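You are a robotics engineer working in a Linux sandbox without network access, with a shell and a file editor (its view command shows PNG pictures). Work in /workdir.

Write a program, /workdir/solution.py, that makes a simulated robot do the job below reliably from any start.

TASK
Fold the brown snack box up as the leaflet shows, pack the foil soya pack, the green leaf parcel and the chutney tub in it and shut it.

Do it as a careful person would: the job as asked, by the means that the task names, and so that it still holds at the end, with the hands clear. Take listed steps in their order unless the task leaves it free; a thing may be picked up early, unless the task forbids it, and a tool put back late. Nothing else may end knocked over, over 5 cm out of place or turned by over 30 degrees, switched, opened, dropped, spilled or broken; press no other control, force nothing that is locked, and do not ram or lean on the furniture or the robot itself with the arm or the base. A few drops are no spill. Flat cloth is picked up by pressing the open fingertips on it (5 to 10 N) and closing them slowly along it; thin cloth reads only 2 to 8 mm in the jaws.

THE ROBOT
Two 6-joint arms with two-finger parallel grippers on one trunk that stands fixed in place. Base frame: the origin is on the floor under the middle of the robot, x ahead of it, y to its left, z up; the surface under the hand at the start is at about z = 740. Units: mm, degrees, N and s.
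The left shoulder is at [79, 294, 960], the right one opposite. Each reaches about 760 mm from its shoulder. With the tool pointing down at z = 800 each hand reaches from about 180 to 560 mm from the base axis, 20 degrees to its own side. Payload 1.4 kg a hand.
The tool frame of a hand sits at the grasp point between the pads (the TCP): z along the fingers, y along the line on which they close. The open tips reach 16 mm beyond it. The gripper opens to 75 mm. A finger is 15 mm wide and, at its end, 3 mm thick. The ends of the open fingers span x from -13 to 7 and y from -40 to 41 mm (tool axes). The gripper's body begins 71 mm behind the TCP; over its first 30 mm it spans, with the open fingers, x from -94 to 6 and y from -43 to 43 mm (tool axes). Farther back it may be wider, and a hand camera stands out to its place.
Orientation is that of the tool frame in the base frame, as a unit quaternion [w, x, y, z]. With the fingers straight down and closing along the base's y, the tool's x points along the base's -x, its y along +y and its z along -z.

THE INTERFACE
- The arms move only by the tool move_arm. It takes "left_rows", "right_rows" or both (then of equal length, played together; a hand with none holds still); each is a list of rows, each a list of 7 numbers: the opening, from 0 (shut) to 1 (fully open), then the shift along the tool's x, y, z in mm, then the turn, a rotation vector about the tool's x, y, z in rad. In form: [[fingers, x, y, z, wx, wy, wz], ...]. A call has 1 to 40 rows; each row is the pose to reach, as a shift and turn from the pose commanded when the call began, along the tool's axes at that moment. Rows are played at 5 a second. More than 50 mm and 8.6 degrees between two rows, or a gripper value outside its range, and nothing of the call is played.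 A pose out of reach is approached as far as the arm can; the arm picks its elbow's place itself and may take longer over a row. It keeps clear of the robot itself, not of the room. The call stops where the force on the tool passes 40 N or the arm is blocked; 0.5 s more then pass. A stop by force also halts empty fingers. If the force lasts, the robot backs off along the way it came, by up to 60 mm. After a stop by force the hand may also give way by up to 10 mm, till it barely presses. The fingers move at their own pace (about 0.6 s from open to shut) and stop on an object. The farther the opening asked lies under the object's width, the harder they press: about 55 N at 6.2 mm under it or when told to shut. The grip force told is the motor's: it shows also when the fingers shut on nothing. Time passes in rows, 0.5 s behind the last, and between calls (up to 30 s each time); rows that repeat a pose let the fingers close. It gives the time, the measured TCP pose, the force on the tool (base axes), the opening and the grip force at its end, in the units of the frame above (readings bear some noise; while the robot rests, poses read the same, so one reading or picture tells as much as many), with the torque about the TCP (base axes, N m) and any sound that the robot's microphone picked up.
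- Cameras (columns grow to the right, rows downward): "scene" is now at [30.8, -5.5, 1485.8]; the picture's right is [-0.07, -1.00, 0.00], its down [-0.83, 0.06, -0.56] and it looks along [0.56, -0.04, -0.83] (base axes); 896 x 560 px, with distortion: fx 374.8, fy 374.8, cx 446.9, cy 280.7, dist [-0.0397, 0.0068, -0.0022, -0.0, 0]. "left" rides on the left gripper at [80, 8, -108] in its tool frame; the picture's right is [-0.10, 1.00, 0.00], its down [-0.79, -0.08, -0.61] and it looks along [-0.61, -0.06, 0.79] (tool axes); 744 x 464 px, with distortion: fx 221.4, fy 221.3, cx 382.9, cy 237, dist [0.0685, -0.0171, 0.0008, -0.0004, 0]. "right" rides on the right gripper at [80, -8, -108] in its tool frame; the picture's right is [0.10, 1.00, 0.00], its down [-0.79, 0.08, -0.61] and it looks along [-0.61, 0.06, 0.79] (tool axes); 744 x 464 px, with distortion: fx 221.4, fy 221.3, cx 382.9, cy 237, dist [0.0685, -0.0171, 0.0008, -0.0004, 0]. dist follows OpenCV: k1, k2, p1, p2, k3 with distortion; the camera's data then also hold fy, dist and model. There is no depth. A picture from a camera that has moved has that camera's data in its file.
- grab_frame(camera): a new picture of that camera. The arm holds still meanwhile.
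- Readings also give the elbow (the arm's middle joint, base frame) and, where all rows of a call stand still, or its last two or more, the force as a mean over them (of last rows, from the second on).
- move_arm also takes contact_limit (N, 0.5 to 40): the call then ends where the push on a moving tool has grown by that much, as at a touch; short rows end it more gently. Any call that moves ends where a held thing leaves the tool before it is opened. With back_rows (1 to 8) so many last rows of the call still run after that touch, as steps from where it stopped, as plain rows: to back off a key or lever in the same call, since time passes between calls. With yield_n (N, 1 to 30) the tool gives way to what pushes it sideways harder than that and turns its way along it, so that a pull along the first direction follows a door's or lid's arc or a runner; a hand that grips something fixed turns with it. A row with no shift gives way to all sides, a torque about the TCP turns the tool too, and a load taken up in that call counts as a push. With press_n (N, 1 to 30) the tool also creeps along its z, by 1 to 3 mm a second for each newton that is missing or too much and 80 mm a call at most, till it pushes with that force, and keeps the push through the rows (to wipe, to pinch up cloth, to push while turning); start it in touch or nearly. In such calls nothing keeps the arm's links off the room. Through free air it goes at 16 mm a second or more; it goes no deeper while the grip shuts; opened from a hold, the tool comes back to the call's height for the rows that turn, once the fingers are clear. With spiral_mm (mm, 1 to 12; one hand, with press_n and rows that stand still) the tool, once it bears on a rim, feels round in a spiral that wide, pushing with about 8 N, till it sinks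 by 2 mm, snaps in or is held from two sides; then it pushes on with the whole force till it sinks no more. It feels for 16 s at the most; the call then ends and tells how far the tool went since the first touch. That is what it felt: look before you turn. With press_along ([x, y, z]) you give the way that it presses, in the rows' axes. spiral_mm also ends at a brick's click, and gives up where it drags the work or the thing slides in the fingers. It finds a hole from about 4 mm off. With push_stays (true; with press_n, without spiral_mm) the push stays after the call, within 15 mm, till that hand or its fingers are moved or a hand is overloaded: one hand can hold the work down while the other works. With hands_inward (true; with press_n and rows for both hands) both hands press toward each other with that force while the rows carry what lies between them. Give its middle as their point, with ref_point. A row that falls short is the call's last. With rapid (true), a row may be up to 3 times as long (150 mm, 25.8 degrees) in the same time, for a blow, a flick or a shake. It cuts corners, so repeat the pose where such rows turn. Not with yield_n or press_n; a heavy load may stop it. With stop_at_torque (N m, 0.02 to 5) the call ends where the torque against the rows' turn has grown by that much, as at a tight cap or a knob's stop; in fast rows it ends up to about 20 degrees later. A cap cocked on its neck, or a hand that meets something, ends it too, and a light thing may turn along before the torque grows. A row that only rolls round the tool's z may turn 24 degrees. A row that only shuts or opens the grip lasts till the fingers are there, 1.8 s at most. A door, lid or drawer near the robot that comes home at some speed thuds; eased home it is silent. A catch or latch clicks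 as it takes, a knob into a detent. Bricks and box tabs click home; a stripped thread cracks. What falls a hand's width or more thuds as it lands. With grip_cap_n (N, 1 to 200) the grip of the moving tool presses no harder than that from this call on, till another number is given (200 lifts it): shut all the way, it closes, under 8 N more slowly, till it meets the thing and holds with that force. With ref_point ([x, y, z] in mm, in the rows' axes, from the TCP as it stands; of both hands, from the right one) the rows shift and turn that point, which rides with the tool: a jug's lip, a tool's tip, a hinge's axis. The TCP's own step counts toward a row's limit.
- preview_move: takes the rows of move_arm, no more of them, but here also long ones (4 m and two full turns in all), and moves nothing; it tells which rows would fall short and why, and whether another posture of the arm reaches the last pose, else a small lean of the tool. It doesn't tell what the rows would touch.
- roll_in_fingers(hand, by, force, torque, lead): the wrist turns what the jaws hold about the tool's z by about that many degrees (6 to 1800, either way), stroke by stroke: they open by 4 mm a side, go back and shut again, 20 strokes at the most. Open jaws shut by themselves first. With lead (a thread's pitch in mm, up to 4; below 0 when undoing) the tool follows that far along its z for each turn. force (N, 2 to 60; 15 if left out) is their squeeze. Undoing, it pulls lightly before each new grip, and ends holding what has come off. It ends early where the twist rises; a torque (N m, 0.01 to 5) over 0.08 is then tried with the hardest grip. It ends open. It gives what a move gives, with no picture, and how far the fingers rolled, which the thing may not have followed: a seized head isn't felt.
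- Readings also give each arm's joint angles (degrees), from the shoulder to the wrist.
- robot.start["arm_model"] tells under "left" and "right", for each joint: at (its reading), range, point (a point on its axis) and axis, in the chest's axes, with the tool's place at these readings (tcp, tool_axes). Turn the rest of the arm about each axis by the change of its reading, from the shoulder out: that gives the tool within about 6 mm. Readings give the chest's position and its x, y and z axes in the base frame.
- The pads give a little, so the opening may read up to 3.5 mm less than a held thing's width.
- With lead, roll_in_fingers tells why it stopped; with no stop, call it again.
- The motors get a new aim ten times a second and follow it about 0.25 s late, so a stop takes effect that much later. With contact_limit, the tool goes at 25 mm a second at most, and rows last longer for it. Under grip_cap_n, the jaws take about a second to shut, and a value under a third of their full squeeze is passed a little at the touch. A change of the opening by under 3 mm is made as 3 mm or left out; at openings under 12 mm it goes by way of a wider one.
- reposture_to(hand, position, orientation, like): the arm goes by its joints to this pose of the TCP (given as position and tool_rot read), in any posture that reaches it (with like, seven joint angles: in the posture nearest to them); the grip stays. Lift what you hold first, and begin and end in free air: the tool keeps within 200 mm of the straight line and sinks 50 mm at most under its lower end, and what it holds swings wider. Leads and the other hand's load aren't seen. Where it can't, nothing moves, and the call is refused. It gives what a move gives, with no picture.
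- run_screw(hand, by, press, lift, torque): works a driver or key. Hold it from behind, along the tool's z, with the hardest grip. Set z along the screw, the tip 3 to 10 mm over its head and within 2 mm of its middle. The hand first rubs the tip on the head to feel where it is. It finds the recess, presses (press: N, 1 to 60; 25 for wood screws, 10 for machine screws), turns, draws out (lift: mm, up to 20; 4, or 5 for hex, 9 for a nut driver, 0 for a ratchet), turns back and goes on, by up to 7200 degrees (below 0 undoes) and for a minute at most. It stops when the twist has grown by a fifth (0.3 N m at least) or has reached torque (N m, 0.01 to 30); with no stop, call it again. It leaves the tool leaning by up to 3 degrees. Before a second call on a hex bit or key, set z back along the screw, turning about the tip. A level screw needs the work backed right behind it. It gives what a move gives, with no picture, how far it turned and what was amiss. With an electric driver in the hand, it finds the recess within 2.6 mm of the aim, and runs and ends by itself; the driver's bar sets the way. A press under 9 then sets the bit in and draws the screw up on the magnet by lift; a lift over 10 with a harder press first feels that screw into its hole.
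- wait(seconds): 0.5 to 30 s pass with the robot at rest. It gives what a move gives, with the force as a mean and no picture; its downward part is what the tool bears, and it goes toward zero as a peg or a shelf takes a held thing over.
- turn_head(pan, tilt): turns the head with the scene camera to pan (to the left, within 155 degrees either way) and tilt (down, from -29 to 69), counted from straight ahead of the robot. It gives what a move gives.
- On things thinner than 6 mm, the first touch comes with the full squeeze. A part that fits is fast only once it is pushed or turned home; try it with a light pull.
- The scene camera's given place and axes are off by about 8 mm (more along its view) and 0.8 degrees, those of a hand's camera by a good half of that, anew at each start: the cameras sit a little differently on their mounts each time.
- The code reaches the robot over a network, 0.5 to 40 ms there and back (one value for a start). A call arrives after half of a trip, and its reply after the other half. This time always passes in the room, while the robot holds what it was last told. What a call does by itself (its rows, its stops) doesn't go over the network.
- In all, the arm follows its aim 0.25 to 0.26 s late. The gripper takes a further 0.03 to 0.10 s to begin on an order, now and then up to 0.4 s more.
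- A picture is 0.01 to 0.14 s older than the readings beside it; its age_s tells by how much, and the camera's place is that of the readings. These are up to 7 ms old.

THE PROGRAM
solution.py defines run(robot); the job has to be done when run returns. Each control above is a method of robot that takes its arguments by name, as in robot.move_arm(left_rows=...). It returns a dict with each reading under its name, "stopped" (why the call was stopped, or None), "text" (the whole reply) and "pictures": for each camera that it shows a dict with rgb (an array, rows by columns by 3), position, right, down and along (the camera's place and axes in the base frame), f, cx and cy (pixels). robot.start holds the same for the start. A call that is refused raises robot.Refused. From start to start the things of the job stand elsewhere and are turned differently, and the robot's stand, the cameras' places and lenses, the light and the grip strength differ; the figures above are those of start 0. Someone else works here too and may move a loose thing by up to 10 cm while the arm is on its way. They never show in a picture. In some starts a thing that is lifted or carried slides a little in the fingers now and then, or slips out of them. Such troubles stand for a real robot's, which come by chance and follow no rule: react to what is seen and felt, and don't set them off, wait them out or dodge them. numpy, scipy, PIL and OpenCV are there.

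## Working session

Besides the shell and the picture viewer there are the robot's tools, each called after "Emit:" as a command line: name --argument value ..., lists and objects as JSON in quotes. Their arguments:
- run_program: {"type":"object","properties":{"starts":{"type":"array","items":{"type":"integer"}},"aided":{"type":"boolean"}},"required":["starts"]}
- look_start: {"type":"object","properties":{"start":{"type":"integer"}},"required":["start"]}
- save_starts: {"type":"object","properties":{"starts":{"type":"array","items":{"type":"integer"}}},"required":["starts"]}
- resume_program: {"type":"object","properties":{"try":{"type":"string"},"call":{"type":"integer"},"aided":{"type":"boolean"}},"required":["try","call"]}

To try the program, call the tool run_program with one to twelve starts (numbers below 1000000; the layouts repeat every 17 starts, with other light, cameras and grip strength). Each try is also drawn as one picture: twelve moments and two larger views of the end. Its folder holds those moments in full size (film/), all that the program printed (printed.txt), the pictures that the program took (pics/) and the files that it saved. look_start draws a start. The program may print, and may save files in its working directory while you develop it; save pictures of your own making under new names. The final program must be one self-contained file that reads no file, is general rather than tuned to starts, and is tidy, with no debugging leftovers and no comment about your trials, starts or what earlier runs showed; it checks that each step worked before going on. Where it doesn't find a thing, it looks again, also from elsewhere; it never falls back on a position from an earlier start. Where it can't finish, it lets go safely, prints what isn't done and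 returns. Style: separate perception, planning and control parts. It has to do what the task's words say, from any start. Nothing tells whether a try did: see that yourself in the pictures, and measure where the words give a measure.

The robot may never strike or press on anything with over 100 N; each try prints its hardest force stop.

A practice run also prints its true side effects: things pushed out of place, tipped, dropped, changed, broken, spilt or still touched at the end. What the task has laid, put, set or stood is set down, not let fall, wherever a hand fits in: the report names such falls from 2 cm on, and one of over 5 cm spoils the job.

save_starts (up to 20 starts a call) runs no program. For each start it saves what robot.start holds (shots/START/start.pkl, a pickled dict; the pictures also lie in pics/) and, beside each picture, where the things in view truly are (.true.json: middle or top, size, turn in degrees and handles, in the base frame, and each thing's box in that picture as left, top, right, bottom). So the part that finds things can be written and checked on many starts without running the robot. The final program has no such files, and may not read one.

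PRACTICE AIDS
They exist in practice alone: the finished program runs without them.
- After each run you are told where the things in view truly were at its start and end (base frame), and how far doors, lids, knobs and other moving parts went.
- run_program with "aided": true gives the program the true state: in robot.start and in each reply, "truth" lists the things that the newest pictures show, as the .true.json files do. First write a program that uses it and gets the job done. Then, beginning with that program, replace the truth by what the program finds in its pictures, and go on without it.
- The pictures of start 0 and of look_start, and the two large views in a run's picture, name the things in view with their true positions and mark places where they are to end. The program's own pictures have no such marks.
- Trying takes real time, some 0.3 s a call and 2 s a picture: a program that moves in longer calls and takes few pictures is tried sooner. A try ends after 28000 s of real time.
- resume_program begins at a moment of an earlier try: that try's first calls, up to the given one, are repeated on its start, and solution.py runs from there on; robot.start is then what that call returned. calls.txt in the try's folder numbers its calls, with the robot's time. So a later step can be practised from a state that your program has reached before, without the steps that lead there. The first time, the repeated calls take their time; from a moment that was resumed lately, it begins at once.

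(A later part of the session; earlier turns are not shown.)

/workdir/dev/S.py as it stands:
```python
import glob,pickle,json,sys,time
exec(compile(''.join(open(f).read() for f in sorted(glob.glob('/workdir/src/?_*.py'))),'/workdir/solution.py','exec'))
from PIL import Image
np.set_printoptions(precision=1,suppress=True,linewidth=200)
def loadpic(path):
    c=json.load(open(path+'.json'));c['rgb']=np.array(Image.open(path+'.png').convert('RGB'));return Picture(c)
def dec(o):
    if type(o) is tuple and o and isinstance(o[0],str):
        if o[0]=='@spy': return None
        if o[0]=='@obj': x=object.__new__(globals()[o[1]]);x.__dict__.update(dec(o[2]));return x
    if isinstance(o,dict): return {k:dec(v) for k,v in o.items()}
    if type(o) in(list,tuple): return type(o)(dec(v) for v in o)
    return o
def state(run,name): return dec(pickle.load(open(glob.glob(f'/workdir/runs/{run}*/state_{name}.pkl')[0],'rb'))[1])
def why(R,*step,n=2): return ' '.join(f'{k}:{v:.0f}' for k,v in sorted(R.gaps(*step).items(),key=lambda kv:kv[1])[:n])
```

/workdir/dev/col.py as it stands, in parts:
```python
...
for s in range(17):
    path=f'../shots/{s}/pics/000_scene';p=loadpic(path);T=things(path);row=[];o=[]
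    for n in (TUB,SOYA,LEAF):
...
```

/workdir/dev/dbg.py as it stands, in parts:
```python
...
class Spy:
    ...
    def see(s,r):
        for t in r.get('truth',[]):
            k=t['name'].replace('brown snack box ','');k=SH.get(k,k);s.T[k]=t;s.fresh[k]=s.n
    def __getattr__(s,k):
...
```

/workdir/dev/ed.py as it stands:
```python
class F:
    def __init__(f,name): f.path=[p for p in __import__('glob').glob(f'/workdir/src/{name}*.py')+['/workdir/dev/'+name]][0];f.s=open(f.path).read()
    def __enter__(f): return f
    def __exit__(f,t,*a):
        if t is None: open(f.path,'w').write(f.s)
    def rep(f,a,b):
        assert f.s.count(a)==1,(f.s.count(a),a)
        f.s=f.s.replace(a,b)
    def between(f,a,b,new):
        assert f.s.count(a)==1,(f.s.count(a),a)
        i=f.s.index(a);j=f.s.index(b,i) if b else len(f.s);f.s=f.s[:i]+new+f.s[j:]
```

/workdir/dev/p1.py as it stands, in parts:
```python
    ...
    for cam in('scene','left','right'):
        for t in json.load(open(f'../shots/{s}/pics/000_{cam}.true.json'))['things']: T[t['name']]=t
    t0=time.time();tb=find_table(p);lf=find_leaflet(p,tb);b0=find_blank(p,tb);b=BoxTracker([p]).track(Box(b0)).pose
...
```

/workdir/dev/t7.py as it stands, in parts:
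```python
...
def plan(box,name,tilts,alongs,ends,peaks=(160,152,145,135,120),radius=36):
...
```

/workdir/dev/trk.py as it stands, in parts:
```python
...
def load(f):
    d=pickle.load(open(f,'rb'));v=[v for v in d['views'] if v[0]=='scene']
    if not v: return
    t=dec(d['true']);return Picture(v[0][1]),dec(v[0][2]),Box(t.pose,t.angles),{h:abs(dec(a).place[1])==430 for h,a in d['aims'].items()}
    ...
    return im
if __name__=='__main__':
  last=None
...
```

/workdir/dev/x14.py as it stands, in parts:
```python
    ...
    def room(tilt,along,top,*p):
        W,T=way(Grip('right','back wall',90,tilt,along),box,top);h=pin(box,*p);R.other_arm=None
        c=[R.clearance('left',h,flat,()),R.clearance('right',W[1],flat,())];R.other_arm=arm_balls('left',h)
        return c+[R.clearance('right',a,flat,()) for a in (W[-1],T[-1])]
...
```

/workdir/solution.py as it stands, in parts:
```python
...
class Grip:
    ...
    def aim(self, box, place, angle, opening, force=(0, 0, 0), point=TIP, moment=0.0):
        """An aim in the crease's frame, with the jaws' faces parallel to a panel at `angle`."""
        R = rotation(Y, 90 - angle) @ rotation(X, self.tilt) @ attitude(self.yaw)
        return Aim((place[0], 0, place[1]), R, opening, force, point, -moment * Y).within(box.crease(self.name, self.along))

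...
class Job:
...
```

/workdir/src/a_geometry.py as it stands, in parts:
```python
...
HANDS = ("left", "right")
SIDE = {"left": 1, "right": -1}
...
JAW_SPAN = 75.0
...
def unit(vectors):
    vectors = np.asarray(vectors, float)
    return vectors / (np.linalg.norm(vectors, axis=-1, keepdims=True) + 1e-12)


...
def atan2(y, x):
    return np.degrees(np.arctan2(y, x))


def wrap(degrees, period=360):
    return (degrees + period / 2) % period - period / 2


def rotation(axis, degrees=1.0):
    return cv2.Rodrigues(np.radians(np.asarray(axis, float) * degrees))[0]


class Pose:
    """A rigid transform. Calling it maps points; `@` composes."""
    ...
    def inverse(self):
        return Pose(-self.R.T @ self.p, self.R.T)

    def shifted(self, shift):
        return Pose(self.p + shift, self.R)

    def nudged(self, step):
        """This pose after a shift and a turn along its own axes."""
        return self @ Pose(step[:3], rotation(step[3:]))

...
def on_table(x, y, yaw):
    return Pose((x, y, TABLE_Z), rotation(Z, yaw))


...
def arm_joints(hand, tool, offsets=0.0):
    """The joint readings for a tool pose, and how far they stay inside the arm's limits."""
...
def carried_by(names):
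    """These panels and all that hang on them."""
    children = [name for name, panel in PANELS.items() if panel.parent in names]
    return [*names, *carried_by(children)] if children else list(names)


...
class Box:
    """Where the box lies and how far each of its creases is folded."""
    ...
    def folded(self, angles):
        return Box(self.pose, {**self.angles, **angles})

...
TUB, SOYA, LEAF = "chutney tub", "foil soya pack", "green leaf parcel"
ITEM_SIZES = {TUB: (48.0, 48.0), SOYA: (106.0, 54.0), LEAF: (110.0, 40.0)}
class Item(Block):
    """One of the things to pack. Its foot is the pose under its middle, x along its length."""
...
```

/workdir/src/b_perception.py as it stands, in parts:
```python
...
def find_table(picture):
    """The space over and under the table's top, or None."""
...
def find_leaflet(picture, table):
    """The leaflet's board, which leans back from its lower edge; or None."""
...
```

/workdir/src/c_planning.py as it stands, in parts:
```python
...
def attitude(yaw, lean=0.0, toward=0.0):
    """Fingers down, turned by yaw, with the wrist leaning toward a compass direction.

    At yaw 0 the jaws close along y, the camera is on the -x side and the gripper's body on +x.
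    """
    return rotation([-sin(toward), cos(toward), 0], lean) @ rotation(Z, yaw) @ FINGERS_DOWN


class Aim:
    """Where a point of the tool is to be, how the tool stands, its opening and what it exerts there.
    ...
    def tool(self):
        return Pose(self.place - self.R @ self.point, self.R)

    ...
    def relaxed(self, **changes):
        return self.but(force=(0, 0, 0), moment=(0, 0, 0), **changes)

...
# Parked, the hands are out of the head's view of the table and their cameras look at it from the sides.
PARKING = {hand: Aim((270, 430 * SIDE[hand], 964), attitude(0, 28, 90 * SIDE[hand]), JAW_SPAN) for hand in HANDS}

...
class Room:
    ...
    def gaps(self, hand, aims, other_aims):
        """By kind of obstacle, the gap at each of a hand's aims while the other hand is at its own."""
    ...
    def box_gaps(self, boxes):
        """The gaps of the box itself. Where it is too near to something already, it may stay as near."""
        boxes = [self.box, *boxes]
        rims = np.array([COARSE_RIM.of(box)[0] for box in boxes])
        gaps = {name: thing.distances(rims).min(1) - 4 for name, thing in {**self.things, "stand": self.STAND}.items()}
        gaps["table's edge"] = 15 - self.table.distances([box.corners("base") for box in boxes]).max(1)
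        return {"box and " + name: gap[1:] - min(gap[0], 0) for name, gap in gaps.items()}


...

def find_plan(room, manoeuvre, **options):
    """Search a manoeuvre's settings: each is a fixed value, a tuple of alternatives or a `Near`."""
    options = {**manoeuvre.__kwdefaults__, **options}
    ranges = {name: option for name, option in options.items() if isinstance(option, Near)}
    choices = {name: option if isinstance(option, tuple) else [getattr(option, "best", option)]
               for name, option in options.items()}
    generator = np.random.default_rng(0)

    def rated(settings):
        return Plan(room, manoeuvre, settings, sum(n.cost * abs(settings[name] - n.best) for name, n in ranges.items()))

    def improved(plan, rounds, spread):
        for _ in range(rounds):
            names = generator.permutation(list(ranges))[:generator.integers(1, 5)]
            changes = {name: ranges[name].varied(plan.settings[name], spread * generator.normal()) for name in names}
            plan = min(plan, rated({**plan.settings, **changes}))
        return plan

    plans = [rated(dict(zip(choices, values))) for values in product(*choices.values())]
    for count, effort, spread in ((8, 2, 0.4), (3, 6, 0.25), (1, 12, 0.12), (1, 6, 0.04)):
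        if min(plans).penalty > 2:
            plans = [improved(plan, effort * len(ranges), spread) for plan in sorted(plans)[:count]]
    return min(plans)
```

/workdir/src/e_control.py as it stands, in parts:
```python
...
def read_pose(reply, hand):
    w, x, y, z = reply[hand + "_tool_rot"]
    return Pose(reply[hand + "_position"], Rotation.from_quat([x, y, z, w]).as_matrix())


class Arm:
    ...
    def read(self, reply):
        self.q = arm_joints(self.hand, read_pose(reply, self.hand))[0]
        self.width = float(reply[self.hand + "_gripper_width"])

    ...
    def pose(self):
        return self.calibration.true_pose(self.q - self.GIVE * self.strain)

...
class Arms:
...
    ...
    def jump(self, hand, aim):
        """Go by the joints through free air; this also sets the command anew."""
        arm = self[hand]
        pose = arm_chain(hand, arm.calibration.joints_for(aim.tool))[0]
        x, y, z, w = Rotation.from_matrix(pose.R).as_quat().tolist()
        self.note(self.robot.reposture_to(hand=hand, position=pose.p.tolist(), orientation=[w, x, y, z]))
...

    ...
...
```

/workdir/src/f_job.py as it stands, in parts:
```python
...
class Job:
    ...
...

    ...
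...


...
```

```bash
    holding = steady(arms, rolled, "right", -50, 28, lean, swing, roll)
    against(holding, [locking(25, 0, 30, 22, 4, along=20), locking(30, 0, 60, 28, 6), locking(32, 30, 75, 29, 8),
                      locking(32, 60, 75, 30, 9), locking(32, turn, 70, 30, 10), locking(30, turn, 62, 30, 10),
                      locking(30, turn, 62, 26, 10, 2)], step=10)
    for push, press in ((11, 8), (11, 14), (11, 20), (9, 24), (5, 27)):
        arms.go("left", locking(30, turn, 62, 26, push, press), hold=3)
        if arms.clicked(2):
            break
    off = locking(30, turn, 62, 36, 0).shifted(-18 * box.pose.R[:, 1])
    against(holding, [locking(30, turn, 62, 30, 4), off, off.lifted(50)], step=12)
    lift_off(arms, "right", rolled)
    return rolled


def raise_back_wall(arms, box, *, yaw=EITHER_WAY, tilt=Near(0, -20, 20, 0.2), along=Near(0, -35, 35, 0.08),
                    handle_along=Near(-10, -30, 20, 0.05)):
    """Tip the box by its front wall, pass a finger under the lid and sweep the back wall upright."""
    grip, holding = Grip("back wall", yaw, tilt, along), handle(box, handle_along)
    sweep = [grip.aim(box.folded({"back wall": max(0, angle - 12), "lid": min(angle, 15)}),
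                      (radius * cos(angle), 6 + radius * sin(angle)), lean, 0, point=grip.tip(-3))
             for radius, angle, lean in ((290, 0, 45), (240, 0, 45), (240, 15, 45), (235, 30, 45), (230, 45, 45),
                                         (215, 60, 50), (200, 75, 55), (190, 90, 62), (185, 101, 66))]
    take_hold(arms, box, "left", holding, 40, 60)
    approach(arms, "right", sweep[0].lifted(40))
    arms.go("right", sweep[0], step=12)
    crease = box.crease("front wall")
    arms.go("left", holding.within(turn_about(crease.p, crease.R[:, 1], 7)).lifted(3), turn=2, hold=2)
    arms.go("right", sweep[1], step=12)
    arms.move({"left": [holding.but(force=-4 * Z)], "right": [sweep[2]]}, step=14)
    arms.go("right", *sweep[3:], step=14)
    arms.wait(3)
    sprung = box.folded({"back wall": 28, "lid": 2})
    arms.go("right", *sweep[-2:2:-1], sweep[2].backed(30).but(box=sprung), sweep[2].backed(80).but(box=sprung), step=14)
    release(arms, "left", arms.unloaded("left"), 40, 60)
    return sprung


def fold_lid_panel(arms, box, *, name, tilt, along, lead, swing, turn, peak, seconds, yaw=EITHER_WAY,
                   radius=Near(33, 26, 35, 0.2), handle_along=Near(-20, -30, 20, 0.03)):
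    """Pinch a wing or the flap and turn it inward. To keep it in reach, the lid swings and the box turns along."""
    grip, rest = Grip(name, yaw, tilt, along, (name, "lid")), box.angles[name]
    pliant = box.folded({"flap": box.angles["flap"] - 15 * (name != "flap")})

    def stage(share, lift):
        turned = pliant.moved(box.pose @ Pose(R=rotation(Z, share * turn)))
        raised = turned.folded({"back wall": box.angles["back wall"] + lift * swing})
        return grip.pinch(raised, rest + lead + share * (peak - rest - lead), radius, moment=0.2 * lift)

    def follow(route):
        arms.move({"right": route, "left": [handle(aim.box, handle_along).but(force=-4 * Z) for aim in route]})

    sprung = stage(max(0, (0.56 * peak - rest - lead) / max(peak - rest - lead, 1)), 0)
    take_hold(arms, box, "left", handle(box, handle_along), 40, 60)
    arms.go("left", handle(box, handle_along).but(force=-4 * Z))
    take_hold(arms, pliant, "right", stage(0, 0), 44, 38)
    follow([stage(share, share) for share in (0.25, 0.5, 0.75, 1)])
    arms.wait(seconds)
    follow([stage(0.75, 0.75), sprung])
    release(arms, "right", sprung, 30, 42)
    release(arms, "left", arms.unloaded("left"), 40, 60)
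    return box.moved(sprung.box.pose).folded({name: 0.56 * peak})


def shut_lid(arms, box, *, tilt=Near(10, -10, 25, 0.2), along=Near(-15, -40, 10, 0.1), fork_tilt=Near(10, -15, 20, 0.2),
             fork_along=Near(12, -10, 30, 0.15), stop_angle=Near(52, 46, 62, 0.3), stop_tilt=Near(0, -20, 20, 0.1)):
    """The right hand sweeps the lid over; the left takes it by lid and flap and tucks the flap in.

    Meanwhile the other hand's fingertips stand on the table and keep the box from sliding away.
    """
    sweeper = Grip("back wall", 90, tilt, along)
    fork = Grip("back wall", 90, fork_tilt, fork_along, (*LID_PARTS, *DOUBLE_WALL))
    front = Grip("front wall", -90, stop_tilt, -along, DOUBLE_WALL)
    wall, lid, flap = (box.angles[name] for name in ("back wall", "lid", "flap"))
    ahead, behind = (box.moved(box.pose @ Pose(shift * Y)) for shift in (4, 0))  # pushed against each stop

    def sweeping(wall, lid, distance, angle, push=0.0):
        stage = box.folded({"back wall": wall, "lid": lid})
        face = sweeper.face(stage, "lid")
        return sweeper.aim(stage, face((0, LID_V - distance, -2))[::2], angle, 0, face.R @ (push * Z), sweeper.tip())

    def tucking(at, gape, flap, push=0.0, press=1.0, depth=33):
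        stage = at.folded({"back wall": 90, "lid": 90 - gape, "flap": flap})
        on_lid = fork.face(stage, "lid")((0, FLAP_V + 26, 0))[::2]
        span = on_lid - fork.face(stage, "flap")((0, FLAP_V - depth, 0))[::2]
        opening = np.hypot(*span)
        return fork.aim(stage, on_lid, 90 + atan2(span[1], span[0]), opening, (push, 0, -press), fork.tip(-opening / 2))

    stages = ((50, 3, 150, 45), (75, 7, 148, 50, 0.5), (90, 14, 142, 55, 0.8), (90, 30, 130, 60, 0.8),
              (90, 45, 110, 60, 1), (90, 56, 92, 60, 1.2))
    sweep = [sweeping(*stage) for stage in stages if sum(stage[:2]) > wall + lid + 5] + [sweeping(90, 64, 85, 60, 1.5)]
    if wall + lid < 60:
        entry = [sweeper.aim(box, (radius, 25), 45, 0, point=sweeper.tip()) for radius in (245, 195)]
    else:
        entry = [sweeping(wall - 25, lid, 152, 50).but(box=box)]
    stop = front.aim(box, (8, 0), stop_angle, 0, -14 * Z, front.tip())
    approach(arms, "left", stop.backed(60))
    arms.go("left", *stop.landing(), step=14)
    approach(arms, "right", entry[0])
    arms.go("right", *entry, sweeping(wall, lid, 152, 45), *sweep, step=12)
    arms.go("left", stop.relaxed(), stop.backed(70))
    ready = tucking(ahead, 29, flap - 10, press=0, depth=42)
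    arms.reach("left", ready.backed(40))
    arms.settle("left")
    arms.go("left", ready, tucking(ahead, 22, flap - 5, depth=38), step=10)
    held = ahead.folded({"back wall": 90, "lid": 68})
    stop = sweeper.aim(held, (7, 0), 55, 0, -14 * Z, sweeper.tip())
    arms.go("right", sweep[-1].backed(25), *[sweeper.aim(held, place, 55, 0, point=sweeper.tip())
                                             for place in ((40, 80), (19, 20))], *stop.landing(), step=14)
    for stage in ((21, 78, 1), (20, 92, 2.5), (18, 108, 4), (13, 106, 4, 3), (9, 100, 3, 4, 22), (5, 95, 1, 4, 11)):
        arms.go("left", tucking(ahead, *stage), step=8, hold=1, grip_cap_n=20)
    shut = behind.folded({"back wall": 90, "lid": 91, "flap": 88})
    arms.go("left", fork.aim(shut, (-139, 55), 90, 24, -8 * Z, fork.tip(-12)), step=8, hold=3)
    lift_off(arms, "left", shut)
    arms.go("right", stop.relaxed(box=shut), stop.backed(70).but(box=shut))
    return shut


def item_grip(box, item, yaw, lean, opening):
    return Aim((0, 0, 7), attitude(yaw, lean, yaw), opening, box=box, touching=(item.name,)).within(item.foot)


def pick_up(arms, box, *, item, hand, yaw, lean):
    """Take a thing gently across its width, centred on it by the hand's camera."""
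    opening = min(JAW_SPAN, item.width + 24)
    approach(arms, hand, item_grip(box, item, yaw, lean, opening).lifted(36))
    aim = item_grip(box, arms.locate(hand, item), yaw, lean, opening)
    arms.go(hand, aim.lifted(24), aim, step=10)
    arms.settle(hand)
    arms.grasp(hand, aim.but(opening=item.width, shut=True), cap=5)


def put_down(arms, box, hand, goal, yaw, lean):
    """Carry what the hand holds, no higher than need be, and set it down."""
    height = 64 if box.raised.any() else 30
    free = item_grip(box, goal, yaw, lean, goal.width + 7)
    start, end = arms.unloaded(hand).lifted(height + 3), free.but(shut=True)
    arms.go(hand, start, step=12, carrying=True)
    arms.go(hand, *plan_swing(hand, start, end.lifted(height)), carrying=True)
    arms.settle(hand)
    arms.go(hand, end.lifted(1.5), step=8, carrying=True)
    arms.go(hand, free, hold=3)
    arms.go(hand, free.lifted(height + 10), step=12)


def set_aside(arms, box, *, room, item, x, y, turn, hand=HANDS, flip=(0, 180), spin=Near(0, -90, 90, 0),
              lean=Near(0, -48, 48, 0.15)):
    """Move a thing to where it is out of the way and in easy reach of the left hand."""
    goal, yaw = Item(item.name, on_table(x, y, turn)), flip + spin * (item.name == TUB)
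    others = [thing.distances(goal.outline).min() for name, thing in room.things.items() if name != item.name]
    arms.need(edge=-room.table.distances(goal.outline).max() - 8, zone=WORK_ZONE.distances(goal.outline).min() + 6,
              spacing=min(others + [box.distances(goal.outline).min()]) - 10,
              nearness=490 - np.hypot(*(goal.foot.p - arm_root("left"))[:2]))
    pick_up(arms, box, item=item, hand=hand, yaw=yaw, lean=lean)
    put_down(arms, box, hand, goal, yaw, lean)


def rake(arms, box, *, room, item, hand=HANDS, roll=(0, 90, -90), lean=Near(25, 0, 60, 0.25),
         swing=Near(0, -40, 40, 0.02), veer=Near(0, -80, 80, 0.15), aside=Near(0, -35, 35, 0.2),
         stroke=Near(70, 30, 70, 0.15)):
    """Draw a thing that lies too far away to be grasped toward the left hand's side."""
    way = rotation(Z, veer) @ unit(([380, 300, 0] - item.foot.p) * [1, 1, 0])
    along = item.foot.R[:, 0]
    line = item.pose.p + aside * (item.name != TUB) * along - np.arange(0, 100, 2)[:, None] * way
    behind = line[np.argmax(item.distances(line) > 12)] * [1, 1, 0] + (TABLE_Z + 7) * Z
    heading = atan2(*(arm_root(hand) - behind)[1::-1]) + swing
    start = Aim(behind, attitude(heading + 180 + roll, lean, heading), 24 * (roll == 0), box=box, touching=(item.name,))
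    track = np.vstack([item.outline + share * (stroke - 8) * way for share in (0.5, 1)])
    for name, thing in {**room.things, "box": box}.items():
        if name != item.name:
            now = thing.distances(item.outline).min()
            arms.need(**{"raked to " + name: thing.distances(track).min() - min(now - 8, 8)})
    approach(arms, hand, start.lifted(36))
    arms.go(hand, start, start.shifted(stroke * way), start.shifted((stroke - 10) * way).lifted(6), step=7)
    arms.go(hand, start.shifted((stroke - 10) * way).lifted(50))


def pack(arms, box, *, item, flip=(0, 180), end=(0, 180), spin=Near(0, -90, 90, 0), turn=Near(0, -90, 90, 0),
         lean=Near(0, -32, 32, 0.25)):
    u, v, yaw = SLOTS[item.name]
    is_round = item.name == TUB
    goal = Item(item.name, box.pose @ Pose((u, v, CARD), rotation(Z, yaw + end + turn * is_round)))
    pick_up(arms, box, item=item, hand="left", yaw=flip + spin * is_round, lean=lean)
    put_down(arms, box, "left", goal, flip + spin * is_round, lean)
E
cd dev; python - <<'E'
from ed import F
with F('e') as f:
    f.between('class Stopped(Failed):','def read_pose','''class Interrupted(Failed):
    """A manoeuvre was broken off: a move stopped early, a grasp missed or something was not in its place."""


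''')
    f.rep('''        self.calibration = ArmCalibration(hand)
        self.command = read_pose(reply, hand)
''','''        self.command = read_pose(reply, hand)
        self.calibration = ArmCalibration(hand, self.command.inverse() @ Picture(reply["pictures"][hand]).camera)
''')
    f.rep('''        self.force = np.array(reply[self.hand + "_ft_force"], float)\n''','')
    f.between('    def push(self','    def commands(','')
    f.between('    def commands(','    def rows(','''    def commands(self, path):
        """The poses and openings to command so that the tool follows a path of aims."""
        commands, before = [], self.calibration.joints_for(self.aim.tool)
        for aim in path:
            q = self.calibration.joints_for(aim.tool)
            self.drift = np.clip(self.drift + (q - before) / 0.3, -1, 1)
            strain = load_strain(self.hand, q, aim.point, aim.force, aim.moment)
            pose = arm_chain(self.hand, q + strain * (1 + self.GIVE) + self.drift * self.friction)[0]
            commands.append((pose.shifted(self.trim), 0.0 if aim.shut else aim.opening))
            before, self.aim = q, aim
        return commands

''')
    f.between('    def unloaded(self):','    def learn_friction','''    def unloaded(self):
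        """The aim that leaves the tool where it is, exerting nothing."""
        self.aim, self.trim = self.aim.shifted(self.trim), np.zeros(3)
        return self.aim.relaxed(place=self.pose(self.aim.point), R=self.pose.R,
                                opening=self.width if self.aim.shut else self.aim.opening)

    def rest_where_it_is(self):
        self.aim, self.drift = self.unloaded(), np.zeros(6)

''')
    f.between('class Arms:','    def __getitem__','''class Arms:
    """Moves both arms through aims. It offers a manoeuvre the same methods as a rehearsal does."""

    def __init__(self, robot):
        self.robot = robot
        self.arm = {hand: Arm(hand, robot.start) for hand in HANDS}
        self.room = Room({hand: arm.calibration for hand, arm in self.arm.items()})
        self.head_error = Pose()
        self.landmarks = {}
        self.clicks = 0

''')
    f.rep('''        self.heard += [str(value) for key, value in reply.items() if "sound" in key or "heard" in key]
''','''        self.clicks += str(reply.get("heard")).count("click")
''')
    f.between('    def jump(','    def in_short_rows','''    def picture(self, camera):
        data = self.note(self.robot.grab_frame(camera=camera))["pictures"][camera]
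        if camera in HANDS:
            return Picture(data, self[camera].calibration.camera(self[camera].q))
        picture = Picture(data)
        picture.camera = picture.camera @ self.head_error
        return picture

    def jump(self, hand, aim):
        """Go by the joints through free air; this also sets the command anew."""
        arm = self[hand]
        pose = arm_chain(hand, arm.calibration.joints_for(aim.tool))[0]
        x, y, z, w = Rotation.from_matrix(pose.R).as_quat().tolist()
        self.note(self.robot.reposture_to(hand=hand, position=pose.p.tolist(), orientation=[w, x, y, z]))
        arm.command, arm.aim, arm.trim = pose, aim, np.zeros(3)

    def play(self, paths, carrying=False, **options):
        """Play paths of aims. If card shifts in the jaws or a row falls a little short, the rest follows."""
        todo = [dict(zip(paths, step)) for step in zip(*(self[hand].commands(path) for hand, path in paths.items()))]
        interruptions = 0
        while todo:
            todo = self.in_short_rows(todo)
            rows = {hand + "_rows": self[hand].rows([step[hand] for step in todo[:40]]) for hand in todo[0]}
            reply = self.note(self.robot.move_arm(**rows, **options))
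            trouble = reply["stopped"] or "; ".join(f"{key}: {reply[key]}" for key in reply if "out of reach" in key)
            if not trouble:
                todo = todo[40:]
                continue
            idle = {hand: (arm.command, 0.0 if arm.aim.shut else arm.aim.opening)
                    for hand, arm in self.arm.items() if hand not in todo[0] and arm.aim is not PARKING[hand]}
            for hand, arm in self.arm.items():  # a stop takes the load off both arms
                arm.command = read_pose(reply, hand)
            row, short = re.search(r"row (\\d+)", trouble), re.search(r"short by ([\\d.]+) mm", trouble)
            harmless = float(short[1]) <= 8 if short else "left the tool" in trouble and not carrying
            interruptions += 1
            if not harmless or interruptions > 8:
                for arm in self.arm.values():
                    arm.rest_where_it_is()
                raise Interrupted(trouble)
            done = min(int(row[1]) if row else 40, len(todo)) - (not short)
            todo = [{**idle, **step} for step in todo[done:]] or [idle] * len(idle)

''')
    f.between('    def picture(self, camera):\n        return Picture(self',None,'''    def reach(self, hand, aim):
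        """Set the jaws and go to an aim through free air."""
        arm = self[hand]
        if arm.aim.shut or abs(arm.aim.opening - aim.opening) > 2:
            self.go(hand, arm.aim.about(TIP).opened(aim.opening), grip_cap_n=200)
        arm.aim, arm.trim = arm.aim.shifted(arm.trim), np.zeros(3)
        self.play({hand: plan_transit(self.room, hand, arm.aim, aim, self[OTHER[hand]].aim)})

    def grasp(self, hand, aim, cap):
        self.go(hand, aim, hold=6, grip_cap_n=cap)
        if not max(0.8, aim.opening - 8) < self[hand].width < aim.opening + 8:
            raise Interrupted(f"the {hand} hand missed its grasp")

    def unloaded(self, hand):
        return self[hand].unloaded()

    def wait(self, seconds):
        self.note(self.robot.wait(seconds=seconds))

    def clicked(self, times):
        return self.clicks >= times

    def need(self, **_):
        """What a manoeuvre needs has been seen to in its rehearsal."""

    def confirm(self, hand):
        """Make sure that nothing was moved while the hand was on its way."""
        for picture in (self.picture(hand), self.picture("scene")):
            for name, points in self.landmarks.items():
                if picture.shows("table", points).sum() >= 5:
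                    raise Interrupted(f"the {name} has moved")

    def locate(self, hand, item):
        """A thing's place as the camera of the hand above it sees it."""
        seen = find_items(self.picture(hand), self.room.table).get(item.name)
        if not seen:
            return item
        step = item.foot.step_to(seen.foot)
        if np.hypot(*step[:2]) > 16 or abs(wrap(step[5], 180)) > 14:
            raise Interrupted(f"the {item.name} has moved")
        return Item(item.name, item.foot.nudged([*step[:2], 0, 0, 0, wrap(step[5], 180)]))

    def back_out(self):
        """Take all load off, let go and draw both hands back from where they are."""
        for hand, arm in self.arm.items():
            if arm.aim.touching is not None:
                with suppress(Interrupted):
                    self.go(hand, arm.unloaded())
        for hand, arm in self.arm.items():
            for way in (-arm.pose.R[:, 2], Z, unit(Z + SIDE[hand] * Y)):
                with suppress(Interrupted):
                    if arm.aim.touching is not None:
                        free = arm.unloaded().opened(min(JAW_SPAN, arm.width + 22 * arm.aim.shut))
                        self.go(hand, free, hold=2, grip_cap_n=40)
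                        self.go(hand, free.shifted(60 * way + 15 * Z, touching=None), step=12)

    def park(self):
        away = [hand for hand in HANDS if self[hand].aim is not PARKING[hand]]
        for hand in sorted(away, key=lambda hand: -SIDE[hand] * self[hand].aim.place[1]):
            self.reach(hand, PARKING[hand])
            self.jump(hand, PARKING[hand])
''')
with F('c') as f:
    f.rep('''    def need(self, **gaps):''','''    def locate(self, _, item):
        return item

    def need(self, **gaps):''')
E
cat > ../src/f_job.py <<'E'


# ======================================================================================
# The job
# ======================================================================================

STATION = (380, -50, -3)  # where the box is best worked on: x, y and turn
SQUARE = 83  # a crease counts as folded from this angle on
LEAST_CLEARANCE = -12.0


def guesses_for(name):
    """The angles that a crease, and those that bend along with it, may be found at."""
    if name == "front wall":
        return [dict(zip(FRONT_STRIP, (wall, 0.46 * curl, 0.54 * curl)))
                for wall, curl in product(range(0, 91, 10), range(0, 181, 20))]
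    if name == "back wall":
        return [{"back wall": wall, "lid": lid} for wall, lid in product(range(0, 91, 10), range(2, 93, 10))]
    return [{name: angle} for angle in range(-24 if "ear" in name else 0, 115, 6)]


def repeat(step, until, tries, problem):
    """Do a step till what is seen afterwards shows that it has worked."""
    for _ in range(tries):
        if until():
            return
        step()
    if not until():
        raise Failed(problem)


class Job:
    def __init__(self, robot):
        self.robot = robot
        self.arms = Arms(robot)
        self.room = self.arms.room
        self.leaflet = None
        self.items = {}

    def angle(self, name):
        return self.room.box.angles[name]

    # ---- looking ----

    def turn_head(self, pan=0, tilt=60):
        self.arms.note(self.robot.turn_head(pan=pan, tilt=tilt))

    def look_around(self, find, what):
        """Turn the head this way and that till `find` gets something from its picture."""
        for pan, tilt in ((0, 60), (20, 55), (-20, 55), (40, 50)):
            self.turn_head(pan, tilt)
            found = find(self.arms.picture("scene"))
            if found:
                self.turn_head()
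                return found
        raise Failed(f"{what} is not to be seen")

    def survey(self, picture):
        """Find table, leaflet and blank, and correct the head camera's pose by the blank's known shape."""
        table = find_table(picture)
        rough = table and find_blank(picture, table)
        if not rough:
            return False
        blank = BoxTracker([picture]).track(Box(rough)).pose
        found = locate_camera(picture, blank.inverse() @ picture.camera, (8, 8, 8, 0.8, 0.8, 1.5), (10, 6, 4, 2, 2))
        if not found:
            return False
        self.arms.head_error = self.arms.head_error @ picture.camera.inverse() @ blank @ found[0]
        picture.camera = blank @ found[0]
        self.room.box, self.room.table = Box(blank), find_table(picture)
        self.note_things(picture)
        return True

    def is_inside(self, item):
        return np.abs(self.room.box.pose.inverse()(item.foot.p)[:2]).max() < 80 and self.angle("front wall") > SQUARE

    def note_things(self, picture):
        box = self.room.box
        self.items = find_items(picture, self.room.table)
        self.leaflet = self.leaflet or find_leaflet(picture, self.room.table)
        loose = {name: item for name, item in self.items.items() if not self.is_inside(item)}
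        self.room.things = {**loose, "leaflet": self.leaflet} if self.leaflet else loose
        marks = {"box": box.landmarks, **{name: item.landmarks for name, item in loose.items()}}
        self.arms.landmarks = {name: points[~picture.shows("table", points)] for name, points in marks.items()}

    def look(self, *creases):
        """With the hands out of the way, measure the box's pose, these creases and the places of the things."""
        self.arms.park()
        pictures = [self.arms.picture(camera) for camera in ("scene", *HANDS)]
        self.room.box = BoxTracker(pictures).track(self.room.box, [guesses_for(name) for name in creases])
        self.note_things(pictures[0])

    def item(self, name):
        if name not in self.items:
            self.items[name] = self.look_around(lambda picture: find_items(picture, self.room.table).get(name),
                                                "the " + name)
        return self.items[name]

    def calibrate(self, hand):
        """Learn where a hand truly is from its own camera's views of the blank, if that lay still meanwhile."""
        arm, calibration, blank = self.arms[hand], self.arms[hand].calibration, self.room.box.pose
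        shots = []
        for aim in [*plan_views(self.room, hand, 10), PARKING[hand]]:
            self.arms.reach(hand, aim)
            arm.learn_friction()
            shots.append((arm.q, self.arms.picture(hand)))
        self.look_around(self.survey, "the flat box")
        if np.abs(blank.step_to(self.room.box.pose)).max() < 2:
            calibration.mount = locate_mount([picture for _, picture in shots], calibration.mount)
            for q, picture in shots:
                found = locate_camera(picture, blank.inverse() @ calibration.camera(q))
                if found:
                    calibration.add_view(q, blank @ found[0], found[1])
        self.arms.jump(hand, PARKING[hand])

    # ---- planning and doing one manoeuvre ----

    def holds(self):
        """The walls by which the box can be moved."""
        if self.arms.clicked(2):
            return {"wall": "front wall", "hand": "left", "yaw": -90}
        walls = tuple(name for name in SIDES if self.angle(name) > 50)
        return {"wall": walls} if walls else None

    def carry_out(self, plan, creases=()):
        if plan.clearance < LEAST_CLEARANCE:
            raise Failed("there is no room to " + plan.manoeuvre.__name__.replace("_", " "))
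        try:
            plan.run(self.arms)
            self.room.box = plan.outcome
            self.arms.park()
        except (Interrupted, self.robot.Refused):
            self.arms.back_out()
        self.look(*creases)

    def perform(self, manoeuvre, creases=(), near=STATION, **options):
        """Carry out a manoeuvre, after sliding the box if there is more room elsewhere, and look at the outcome."""
        plan = find_plan(self.room, manoeuvre, **options)
        for gain in (8, 16, 25, 40):
            if plan.penalty < gain or not self.holds():
                break
            elsewhere = find_plan(self.room, manoeuvre, **options, **station(*near))
            if elsewhere.penalty > plan.penalty - gain:
                break
            move = find_plan(self.room, slide, goal=elsewhere.box.pose, **self.holds())
            self.carry_out(move, [move.settings["wall"]] if move.settings["wall"] in SIDES else [])
            plan = find_plan(self.room, manoeuvre, **options)
        self.carry_out(plan, creases)

    # ---- the steps ----

    def get_ready(self):
        for hand in HANDS:
            self.arms.jump(hand, PARKING[hand])
        self.look_around(self.survey, "the flat box")
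        for hand in HANDS:
            repeat(lambda: self.calibrate(hand), lambda: len(self.arms[hand].calibration.views) >= 6, 3,
                   f"the {hand} hand's camera does not see the box well")

    def is_handy(self, name):
        item = self.item(name)
        if self.is_inside(item):
            return True
        if WORK_ZONE.distances(item.outline).min() < -12 and not self.arms.clicked(2):
            return False
        yaws = tuple(range(0, 360, 45 if name == TUB else 180))
        return find_plan(self.room, pick_up, item=item, hand="left", yaw=yaws, lean=Near(0, -15, 15, 0)).clearance > 0

    def bring_near(self, name):
        item = self.item(name)
        x, y, _ = item.foot.p
        plan = find_plan(self.room, set_aside, room=self.room, item=item, x=Near(min(x, 480), 220, 540, 0.02),
                         y=Near(max(y, 260), 225, 430, 0.02), turn=Near(0, -60, 60, 0.08))
        if plan.clearance < 0:
            raking = find_plan(self.room, rake, room=self.room, item=item)
            plan = raking if raking.clearance > plan.clearance else plan
        self.carry_out(plan)

    def fetch(self, name):
        repeat(lambda: self.bring_near(name), lambda: self.is_handy(name), 9, f"the {name} cannot be brought into reach")

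    def clear_work_zone(self):
        for name in sorted(ITEM_SIZES, key=lambda name: np.linalg.norm(self.item(name).foot.p - arm_root("left"))):
            self.fetch(name)

    def raise_side(self, name):
        self.perform(pry if self.angle(name) < 56 else crease_over, carried_by([name]), name=name)

    def raise_sides(self):
        for name in sorted(SIDES, key=lambda name: find_plan(self.room, pry, name=name).penalty):
            repeat(lambda: self.raise_side(name), lambda: self.angle(name) > SQUARE, 10, f"the {name} does not stay up")

    def fold_ears(self):
        for end, spot in (("front", Near(-230, -290, -170, 0.03)), ("back", Near(170, 20, 185, 0.03))):
            for name in (f"left {end} ear", f"right {end} ear"):
                repeat(lambda: self.perform(fold_ear, [name], name=name, spot=spot), lambda: self.angle(name) > SQUARE, 4,
                       f"the {name} does not stay in")

    def lock_front_wall(self):
        repeat(lambda: self.perform(roll_front_wall, ["front wall"]),
               lambda: self.arms.clicked(2) and self.angle("front wall") > SQUARE, 4, "the front wall does not lock")

    def raise_back_wall(self):
        repeat(lambda: self.perform(raise_back_wall, ["back wall"]), lambda: self.angle("back wall") > 14, 4,
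               "the back wall does not come up")

    def fold_lid_panel(self, name):
        near, tilt, along, lead, swing, turn = {
            "left wing": ((397, 24, -26), Near(62, -35, 95, 0.02), Near(-38, -40, -20, 0), 26, 27, 0),
            "right wing": ((383, -16, 25), Near(-23, -95, 35, 0.02), Near(38, 20, 40, 0), 18, -8, -43),
            "flap": ((405, 0, 8), Near(12, -35, 35, 0.05), Near(-16, -40, 40, 0.03), 18, 0, 10)}[name]
        peak, seconds = (Near(120, 114, 120, 1.0), 0.5) if name == "flap" else (Near(156, 140, 156, 1.2), 25)
        self.perform(fold_lid_panel, ["back wall", name], near, name=name, tilt=tilt, along=along, peak=peak,
                     seconds=seconds, lead=Near(lead, 0, 34, 0.05), swing=Near(swing, -15, 45, 0.05),
                     turn=Near(turn, -50, 50, 0.05))

    def fold_lid_panels(self):
        for name, angle in (("left wing", SQUARE), ("right wing", SQUARE), ("flap", 50)):
            repeat(lambda: self.fold_lid_panel(name), lambda: self.angle(name) > angle, 4, f"the {name} does not stay in")

    def is_packed(self, name):
        """Whether a thing lies in the box, clear of where the lid's wings and flap come down."""
        u, v, _ = self.room.box.pose.inverse()(self.item(name).outline).T
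        return np.abs(u).max() < 81 and v.max() < 78 and v.min() > -90

    def pack_item(self, name):
        self.fetch(name)
        self.perform(pack, item=self.item(name))

    def pack_items(self):
        for name in [*SLOTS, *SLOTS]:
            repeat(lambda: self.pack_item(name), lambda: self.is_packed(name), 6, f"the {name} does not get into the box")

    def shut_box(self):
        repeat(lambda: self.perform(shut_lid, ["back wall"], (384, -70, 0)),
               lambda: self.angle("back wall") + self.angle("lid") > 176, 4, "the lid does not stay shut")

    def steps(self):
        return [("finding the box", self.get_ready), ("making room", self.clear_work_zone),
                ("raising the sides", self.raise_sides), ("folding the ears in", self.fold_ears),
                ("locking the front wall", self.lock_front_wall), ("raising the back wall", self.raise_back_wall),
                ("folding the lid's wings and flap", self.fold_lid_panels), ("packing", self.pack_items),
                ("shutting the lid", self.shut_box)]


def run(robot):
    job = Job(robot)
    steps = job.steps()
    for index, (_, step) in enumerate(steps):
        try:
            step()
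        except (Failed, robot.Refused) as problem:
            with suppress(Failed, robot.Refused):
                job.arms.back_out()
                job.arms.park()
            print(f"Stopped: {problem}. Not done: {', '.join(name for name, _ in steps[index:])}.")
            return
    print("The box is folded, packed and shut.")
E
python - <<'E'
from ed import F
with F('a') as f:
    f.rep('''    def offsets(self, points):''','''    @property
    def landmarks(self):
        """Points a little inside the base, and the lid if that lies flat, at which no table should be seen."""
        flat = [name for name, raised in zip(PANELS, self.raised) if name in ("base", "lid") and not raised]
        rings = [0.85 * corners + 0.15 * corners.mean(0) for corners in map(self.corners, flat)]
        return np.vstack([np.linspace(ring, np.roll(ring, 1, 0), 10, endpoint=False).reshape(-1, 3) for ring in rings])

    def offsets(self, points):''')
    f.s+='''
    @property
    def landmarks(self):
        return Block(self.pose, self.size - [26, 18, 0]).outline
'''
E
```

```text
(no output)
```

```bash
cd /workdir/dev; df -h /workdir | tail -1; du -sh ../runs; mkdir -p old; mv x*.py e[0-9].py t[0-9]*.py cal*.py* lidlib.py guard*.py dry.py dbg.py old/; cat > dry.py <<'E'
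# dry run of whole job on a layout with a kinematic dummy: dry.py layout [first_step [last_step]]
from S import *
import os
def layout(s):
    T={}
    for cam in('scene','left','right'):
        for t in json.load(open(f'../shots/{s}/pics/000_{cam}.true.json'))['things']: T[t['name']]=t
    f=[f for f in sorted(glob.glob('../runs/*/pics/004_scene.png')) if int(f.split('start')[1].split('/')[0])%17==s]
    p=loadpic(f[-1][:-4] if f else f'../shots/{s}/pics/000_scene');tb=find_table(p);t=T['brown snack box']
    return tb,find_leaflet(p,tb),Box(on_table(*t['centre'][:2],t['yaw']+180)),{n:Item(n,on_table(*T[n]['centre'][:2],wrap(T[n]['yaw'],180)*(n!=TUB))) for n in ITEM_SIZES}
class Dummy:
    class Refused(Exception): pass
    def __init__(s): s.P={h:PARKING[h].tool for h in HANDS};s.W={h:75 for h in HANDS};s.start={**s.rep(),'pictures':pickle.load(open('../shots/0/start.pkl','rb'))['pictures']};s.n=s.rows=0
    def rep(s):
        r={'stopped':None}
        for h in HANDS:
            x,y,z,w=Rotation.from_matrix(s.P[h].R).as_quat();r.update({h+'_position':s.P[h].p,h+'_tool_rot':[w,x,y,z],h+'_gripper_width':s.W[h]})
        return r
    def move_arm(s,**k):
        s.n+=1
        for h in HANDS:
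            if h+'_rows' in k: r=np.array(k[h+'_rows'][-1]);s.P[h]=s.P[h].nudged(np.r_[r[1:4],np.degrees(r[4:])]);s.W[h]=J.arms[h].aim.opening;n=len(k[h+'_rows'])
        s.rows+=n;return s.rep()
    def reposture_to(s,hand,position,orientation): w,x,y,z=orientation;s.P[hand]=Pose(position,Rotation.from_quat([x,y,z,w]).as_matrix());return s.rep()
    def wait(s,**k): return s.rep()
exec(open('show.py').read())
def look(job,*c):
    job.arms.park();job.room.things={**{n:i for n,i in job.items.items() if not job.is_inside(i)},'leaflet':job.leaflet}
_co=Job.carry_out
def carry_out(job,plan,creases=()):
    if plan.penalty>float(os.environ.get('Q',-1)) or plan.clearance<0: print('  ',show(plan),flush=True)
    else: print('  ',plan.manoeuvre.__name__[:5],end='')
    S=plan.settings;m=plan.manoeuvre;b=job.room.box
    for n,i in job.items.items():
        if job.is_inside(i): job.items[n]=Item(n,plan.outcome.pose@b.pose.inverse()@i.foot)
    i=S.get('item')
    if m is set_aside: job.items[i.name]=Item(i.name,on_table(S['x'],S['y'],S['turn']*(i.name!=TUB)))
    if m is rake: job.items[i.name]=Item(i.name,i.foot.shifted((S['stroke']-12)*rotation(Z,S['veer'])@unit(([380,300,0]-i.foot.p)*[1,1,0])))
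    if m is pack: u,v,w=SLOTS[i.name];job.items[i.name]=Item(i.name,b.pose@Pose((u,v,0),rotation(Z,w)))
    if m is pry: a=b.angles[S['name']];plan.outcome=b.folded({S['name']:16 if a<8 else 31 if a<25 else 66})
    if m is crease_over: plan.outcome=plan.outcome.folded({n:-12 for n in carried_by([S['name']])[1:]})
    _co(job,plan,creases)
    if m is roll_front_wall: job.arms.clicks=2
_pt=plan_transit
def pt(room,hand,start,end,other):
    path=_pt(room,hand,start,end,other);g=room.gaps(hand,[a.relaxed(touching=None,box=end.box) for a in [start]+path],[other]);k=min(g,key=lambda k:g[k].min())
    if g[k].min()<-2: print(f'      transit {hand} {k} {g[k].min():.0f} at {g[k].argmin()}/{len(path)}')
    return path
import S;S.plan_transit=pt
Job.look=look;Job.carry_out=carry_out;Arms.confirm=lambda *a:None;Arms.locate=lambda s,h,i:i;Arms.settle=lambda *a,**k:None
def setup(s):
    global J
    J=Job(Dummy());J.room.table,J.leaflet,J.room.box,J.items=layout(s)
    for h in HANDS: J.arms.jump(h,PARKING[h]);J.arms[h].friction*=0
    J.look();return J
if __name__=='__main__':
  for s in map(int,sys.argv[1].split(',')):
    setup(s);t0=time.time();o=J.room.table.outline;print('LAYOUT',s,'table',o[:,0].min().round(),o[:,1].max().round(),'leaflet',J.leaflet.pose((-70,0,-150))[:2].round(),round(J.leaflet.pose.yaw),round(J.leaflet.size[1]))
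    try:
        for name,step in J.steps()[1:int(sys.argv[2]) if len(sys.argv)>2 else None]: step()
    except Failed as e: print('FAILED',e)
    print('   calls',J.robot.n,'rows',J.robot.rows,'cpu',round(time.time()-t0))
E
cat > show.py <<'E'
def short(n): return ''.join(w[0] for w in n.split()).upper() if ' ' in n else n
def show(plan):
    o=[]
    for k,v in plan.settings.items():
        d=plan.manoeuvre.__kwdefaults__.get(k)
        if k=='room' or (isinstance(d,Near) and abs(d.best-v)<3): continue
        if k=='item': o.append('%s(%d,%d,%d)'%(v.name.split()[1],*v.foot.p[:2],v.foot.yaw))
        elif k=='goal': o.append('->(%d,%d,%d)'%(*v.p[:2],v.yaw))
        elif isinstance(v,str): o.append(short(v))
        else: o.append(f'{k}{v:.0f}')
    return f"{plan.manoeuvre.__name__} {' '.join(o)} P{plan.penalty:.0f} "+' '.join(f'{short(k)}:{g:.0f}' for k,g in sorted(plan.gaps.items(),key=lambda kv:kv[1])[:3] if g<6)
E
python - <<'E'
from ed import F
with F('c') as f: f.rep("{**manoeuvre.__kwdefaults__, **options}","{**(manoeuvre.__kwdefaults__ or {}), **options}")
E
OMP_NUM_THREADS=1 timeout 550 python dry.py 6
```

```text
/dev/vda        252G  2.7G   79G   4% /
1.2G	../runs
LAYOUT 6 table 241.0 461.0 leaflet [ 704. -225.] 8 437Traceback (most recent call last):
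  File "/workdir/dev/dry.py", line 60, in <module>
    for name,step in J.steps()[1:int(sys.argv[2]) if len(sys.argv)>2 else None]: step()
                                                                                 ~~~~^^
  File "/workdir/solution.py", line 1894, in clear_work_zone
  File "/workdir/solution.py", line 1890, in fetch
  File "/workdir/solution.py", line 1737, in repeat
  File "/workdir/solution.py", line 1890, in <lambda>
  File "/workdir/solution.py", line 1882, in bring_near
TypeError: find_plan() got multiple values for argument 'room'
```

```bash
cd /workdir/dev; sed -i 's/def find_plan(room, manoeuvre, \*\*options)/def find_plan(room, manoeuvre, \/, **options)/' ../src/c_planning.py; sed -i 's#^exec(compile(.*#_s="".join(open(f).read() for f in sorted(glob.glob("/workdir/src/?_*.py")));open("/tmp/all.py","w").write(_s);exec(compile(_s,"/tmp/all.py","exec"))#' S.py; wc -l ../src/*; OMP_NUM_THREADS=1 timeout 550 python dry.py 6 2>&1 | tail -60
```

```text
  373 ../src/a_geometry.py
  370 ../src/b_perception.py
  321 ../src/c_planning.py
  403 ../src/d_manoeuvres.py
  243 ../src/e_control.py
  258 ../src/f_job.py
 1968 total
LAYOUT 6 table 241.0 461.0 leaflet [ 704. -225.] 8 437
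   set_aside left flip0 soya(343,250,-59) x343 y260 turn0 P7 BAS:0
      transit left reach -16 at 0/13
      transit left reach -16 at 11/11
   set_aside left flip0 soya(343,260,0) x343 y260 turn0 P7 BAS:0
      transit left reach -16 at 0/11
      transit left reach -16 at 11/11
   set_aside left flip0 soya(343,260,0) x343 y260 turn0 P7 BAS:0
      transit left reach -16 at 0/11
      transit left reach -16 at 11/11
   set_aside left flip0 soya(343,260,0) x343 y260 turn0 P7 BAS:0
      transit left reach -16 at 0/11
      transit left reach -16 at 11/11
   set_aside left flip0 soya(343,260,0) x343 y260 turn0 P7 BAS:0
      transit left reach -16 at 0/11
      transit left reach -16 at 11/11
   set_aside left flip0 soya(343,260,0) x343 y260 turn0 P7 BAS:0
      transit left reach -16 at 0/11
      transit left reach -16 at 11/11
   set_aside left flip0 soya(343,260,0) x343 y260 turn0 P7 BAS:0
      transit left reach -16 at 0/11
      transit left reach -16 at 11/11
   set_aside left flip0 soya(343,260,0) x343 y260 turn0 P7 BAS:0
      transit left reach -16 at 0/11
      transit left reach -16 at 11/11
   set_aside left flip0 soya(343,260,0) x343 y260 turn0 P7 BAS:0
      transit left reach -16 at 0/11
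      transit left reach -16 at 11/11
FAILED the foil soya pack cannot be brought into reach
   calls 90 rows 484 cpu 10
```

```bash
cd /workdir/dev; python - <<'E'
from S import *
for yaw,lean,to,z in((0,28,90,964),(0,28,90,930),(10,28,120,950),(15,28,125,950),(0,28,120,950),(25,0,0,964)):
    a=Aim((270,430,z),attitude(yaw,lean,to));P=np.array([[380,-50,740],[250,-400,740],[520,-400,740],[250,200,740],[560,200,740],[380,-140,960]]);s=a.tool.inverse()(P)-[80,0,-108]
    print(yaw,lean,to,*arm_joints('left',a.tool),atan2(s[:,0],s[:,2]),atan2(s[:,1],s@[-.61,0,.79]))
E
```

```text
0 28 90 [-40.3  18.9  88.3  91.8  69.  -43.9] -3.8418403309987212 [-19.2  -4.8 -24.9  -7.9 -40.7 -25.7] [-30.2 -46.4 -39.4 -14.6  -9.8 -49.5]
0 28 90 [-40.3  19.8  94.8  84.4  69.  -43.9] 3.620871040027808 [-20.2  -5.  -25.8  -8.5 -42.8 -27.5] [-32.5 -48.2 -41.  -17.9 -11.9 -52. ]
10 28 120 [-45.5   8.5 102.1  77.5  63.1 -37.4] 10.474263170620333 [ -5.6  12.8  -9.2   3.  -30.6 -10.5] [-37.6 -57.  -47.1 -20.  -15.1 -57.3]
15 28 125 [-46.5   6.8 103.9  75.3  62.6 -32.9] 12.696349374765077 [ -1.1  19.   -3.3   5.8 -28.   -3. ] [-39.8 -60.2 -50.  -20.1 -17.3 -60.3]
0 28 120 [-44.5   7.3 102.7  77.6  63.  -46.3] 10.382346336521962 [-12.    2.7 -18.2   0.1 -32.5 -23.3] [-35.4 -54.  -43.3 -21.8 -11.2 -52.9]
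25 0 0 [-30.7   4.  100.4  75.5  90.   -5.7] 12.462508395155098 [  3.8  39.7   7.2   5.8 -35.2  25.6] [-61.6 -82.4 -73.9 -38.3 -37.9 -83.5]
```

```bash
cd /workdir/dev; python - <<'E'
from ed import F
with F('c') as f:
    f.rep("Aim((270, 430 * SIDE[hand], 964), attitude(0, 28, 90 * SIDE[hand]), JAW_SPAN)","Aim((270, 435 * SIDE[hand], 955), attitude(0, 36, 112 * SIDE[hand]), JAW_SPAN)")
    f.rep('''        return {"box and " + name: gap[1:] - min(gap[0], 0) for name, gap in gaps.items()}''','''        return {"box and " + name: np.where(gap > gap[0] - 1, np.inf, gap - min(gap[0], 0)) for name, gap in gaps.items()}''')
from S import *
a=PARKING['left'];P=np.array([[380,-50,740],[250,-400,740],[520,-400,740],[250,200,740],[560,200,740],[380,-140,960]]);s=a.tool.inverse()(P)-[80,0,-108]
print(*arm_joints('left',a.tool),atan2(s[:,0],s[:,2]),atan2(s[:,1],s@[-.61,0,.79]))
E
export OMP_NUM_THREADS=1; timeout 550 python dry.py 6 2>&1 | tail -60
```

```text
[-48.1  15.6  95.4  86.8  58.1 -53.2] 1.2318607951812766 [-10.4   3.2 -15.3   0.3 -31.4 -18.2] [-28.  -45.8 -36.1 -13.7  -6.  -46.4]
   fold_ear yaw90 roll180 LBE spot170 P0 
      transit left reach -6 at 0/16
      transit right reach -6 at 0/15
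      transit left reach -6 at 16/16
      transit right reach -6 at 15/15
   fold_ear yaw90 lead16 roll-90 RBE spot171 P4 
      transit left reach -6 at 0/14
      transit right reach -6 at 0/22
      transit left reach -6 at 14/14
      transit right reach -6 at 17/17
   slide left yaw90 ->(380,-51,-3) RS P0 
      transit left reach -6 at 0/23
      transit left reach -6 at 23/23
   roll_front_wall side_yaw90 turn72 swing40 roll90 P15 OA:3
      transit left reach -6 at 0/12
      transit right reach -6 at 0/16
      transit right left back ear -3 at 2/17
      transit right right back ear -8 at 0/16
      transit left reach -6 at 21/21
   raise_back_wall yaw90 tilt10 P2 
      transit left reach -6 at 0/18
      transit right reach -6 at 0/9
      transit right reach -6 at 6/6
      transit left reach -6 at 18/18
   slide left yaw-90 ->(397,41,-25) FW P0 
      transit left reach -6 at 0/18
      transit left reach -6 at 16/16
   fold_lid_panel yaw90 LW tilt62 along-40 peak156 seconds25 lead26 swing27 turn0 P3 
      transit left reach -6 at 0/16
      transit right reach -6 at 0/8
      transit right reach -6 at 11/11
      transit left reach -6 at 16/16
   slide left yaw-90 ->(381,-16,25) FW P0 
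      transit left reach -6 at 0/16
      transit left reach -6 at 18/18
   fold_lid_panel yaw90 RW tilt-48 along40 peak156 seconds25 lead18 swing-9 turn-43 P4 
      transit left reach -6 at 0/17
      transit right reach -6 at 0/6
      transit right reach -6 at 17/17
      transit left reach -6 at 17/17
   fold_lid_panel yaw90 flap tilt12 along-16 peak120 seconds0 lead18 swing0 turn10 P0 
      transit left reach -6 at 0/17
      transit right reach -6 at 0/5
      transit right reach -6 at 12/12
      transit left reach -6 at 17/17
   pack flip0 end0 spin-42 turn-24 lean-10 tub(490,369,0) P2 
      transit left reach -6 at 0/10
      transit left reach -6 at 21/21
   pack flip0 end180 spin14 turn-90 lean-8 soya(343,260,0) P2 
      transit left reach -6 at 0/13
      transit left reach -6 at 21/21
   pack flip0 end180 spin-70 turn31 lean-6 leaf(519,263,-52) P2 
      transit left reach -6 at 0/12
      transit left reach -6 at 19/19
   shut_lid  P0 
      transit left reach -6 at 0/13
      transit right reach -6 at 0/10
      transit right reach -6 at 13/13
      transit left reach -6 at 18/18
   calls 330 rows 3046 cpu 50
```

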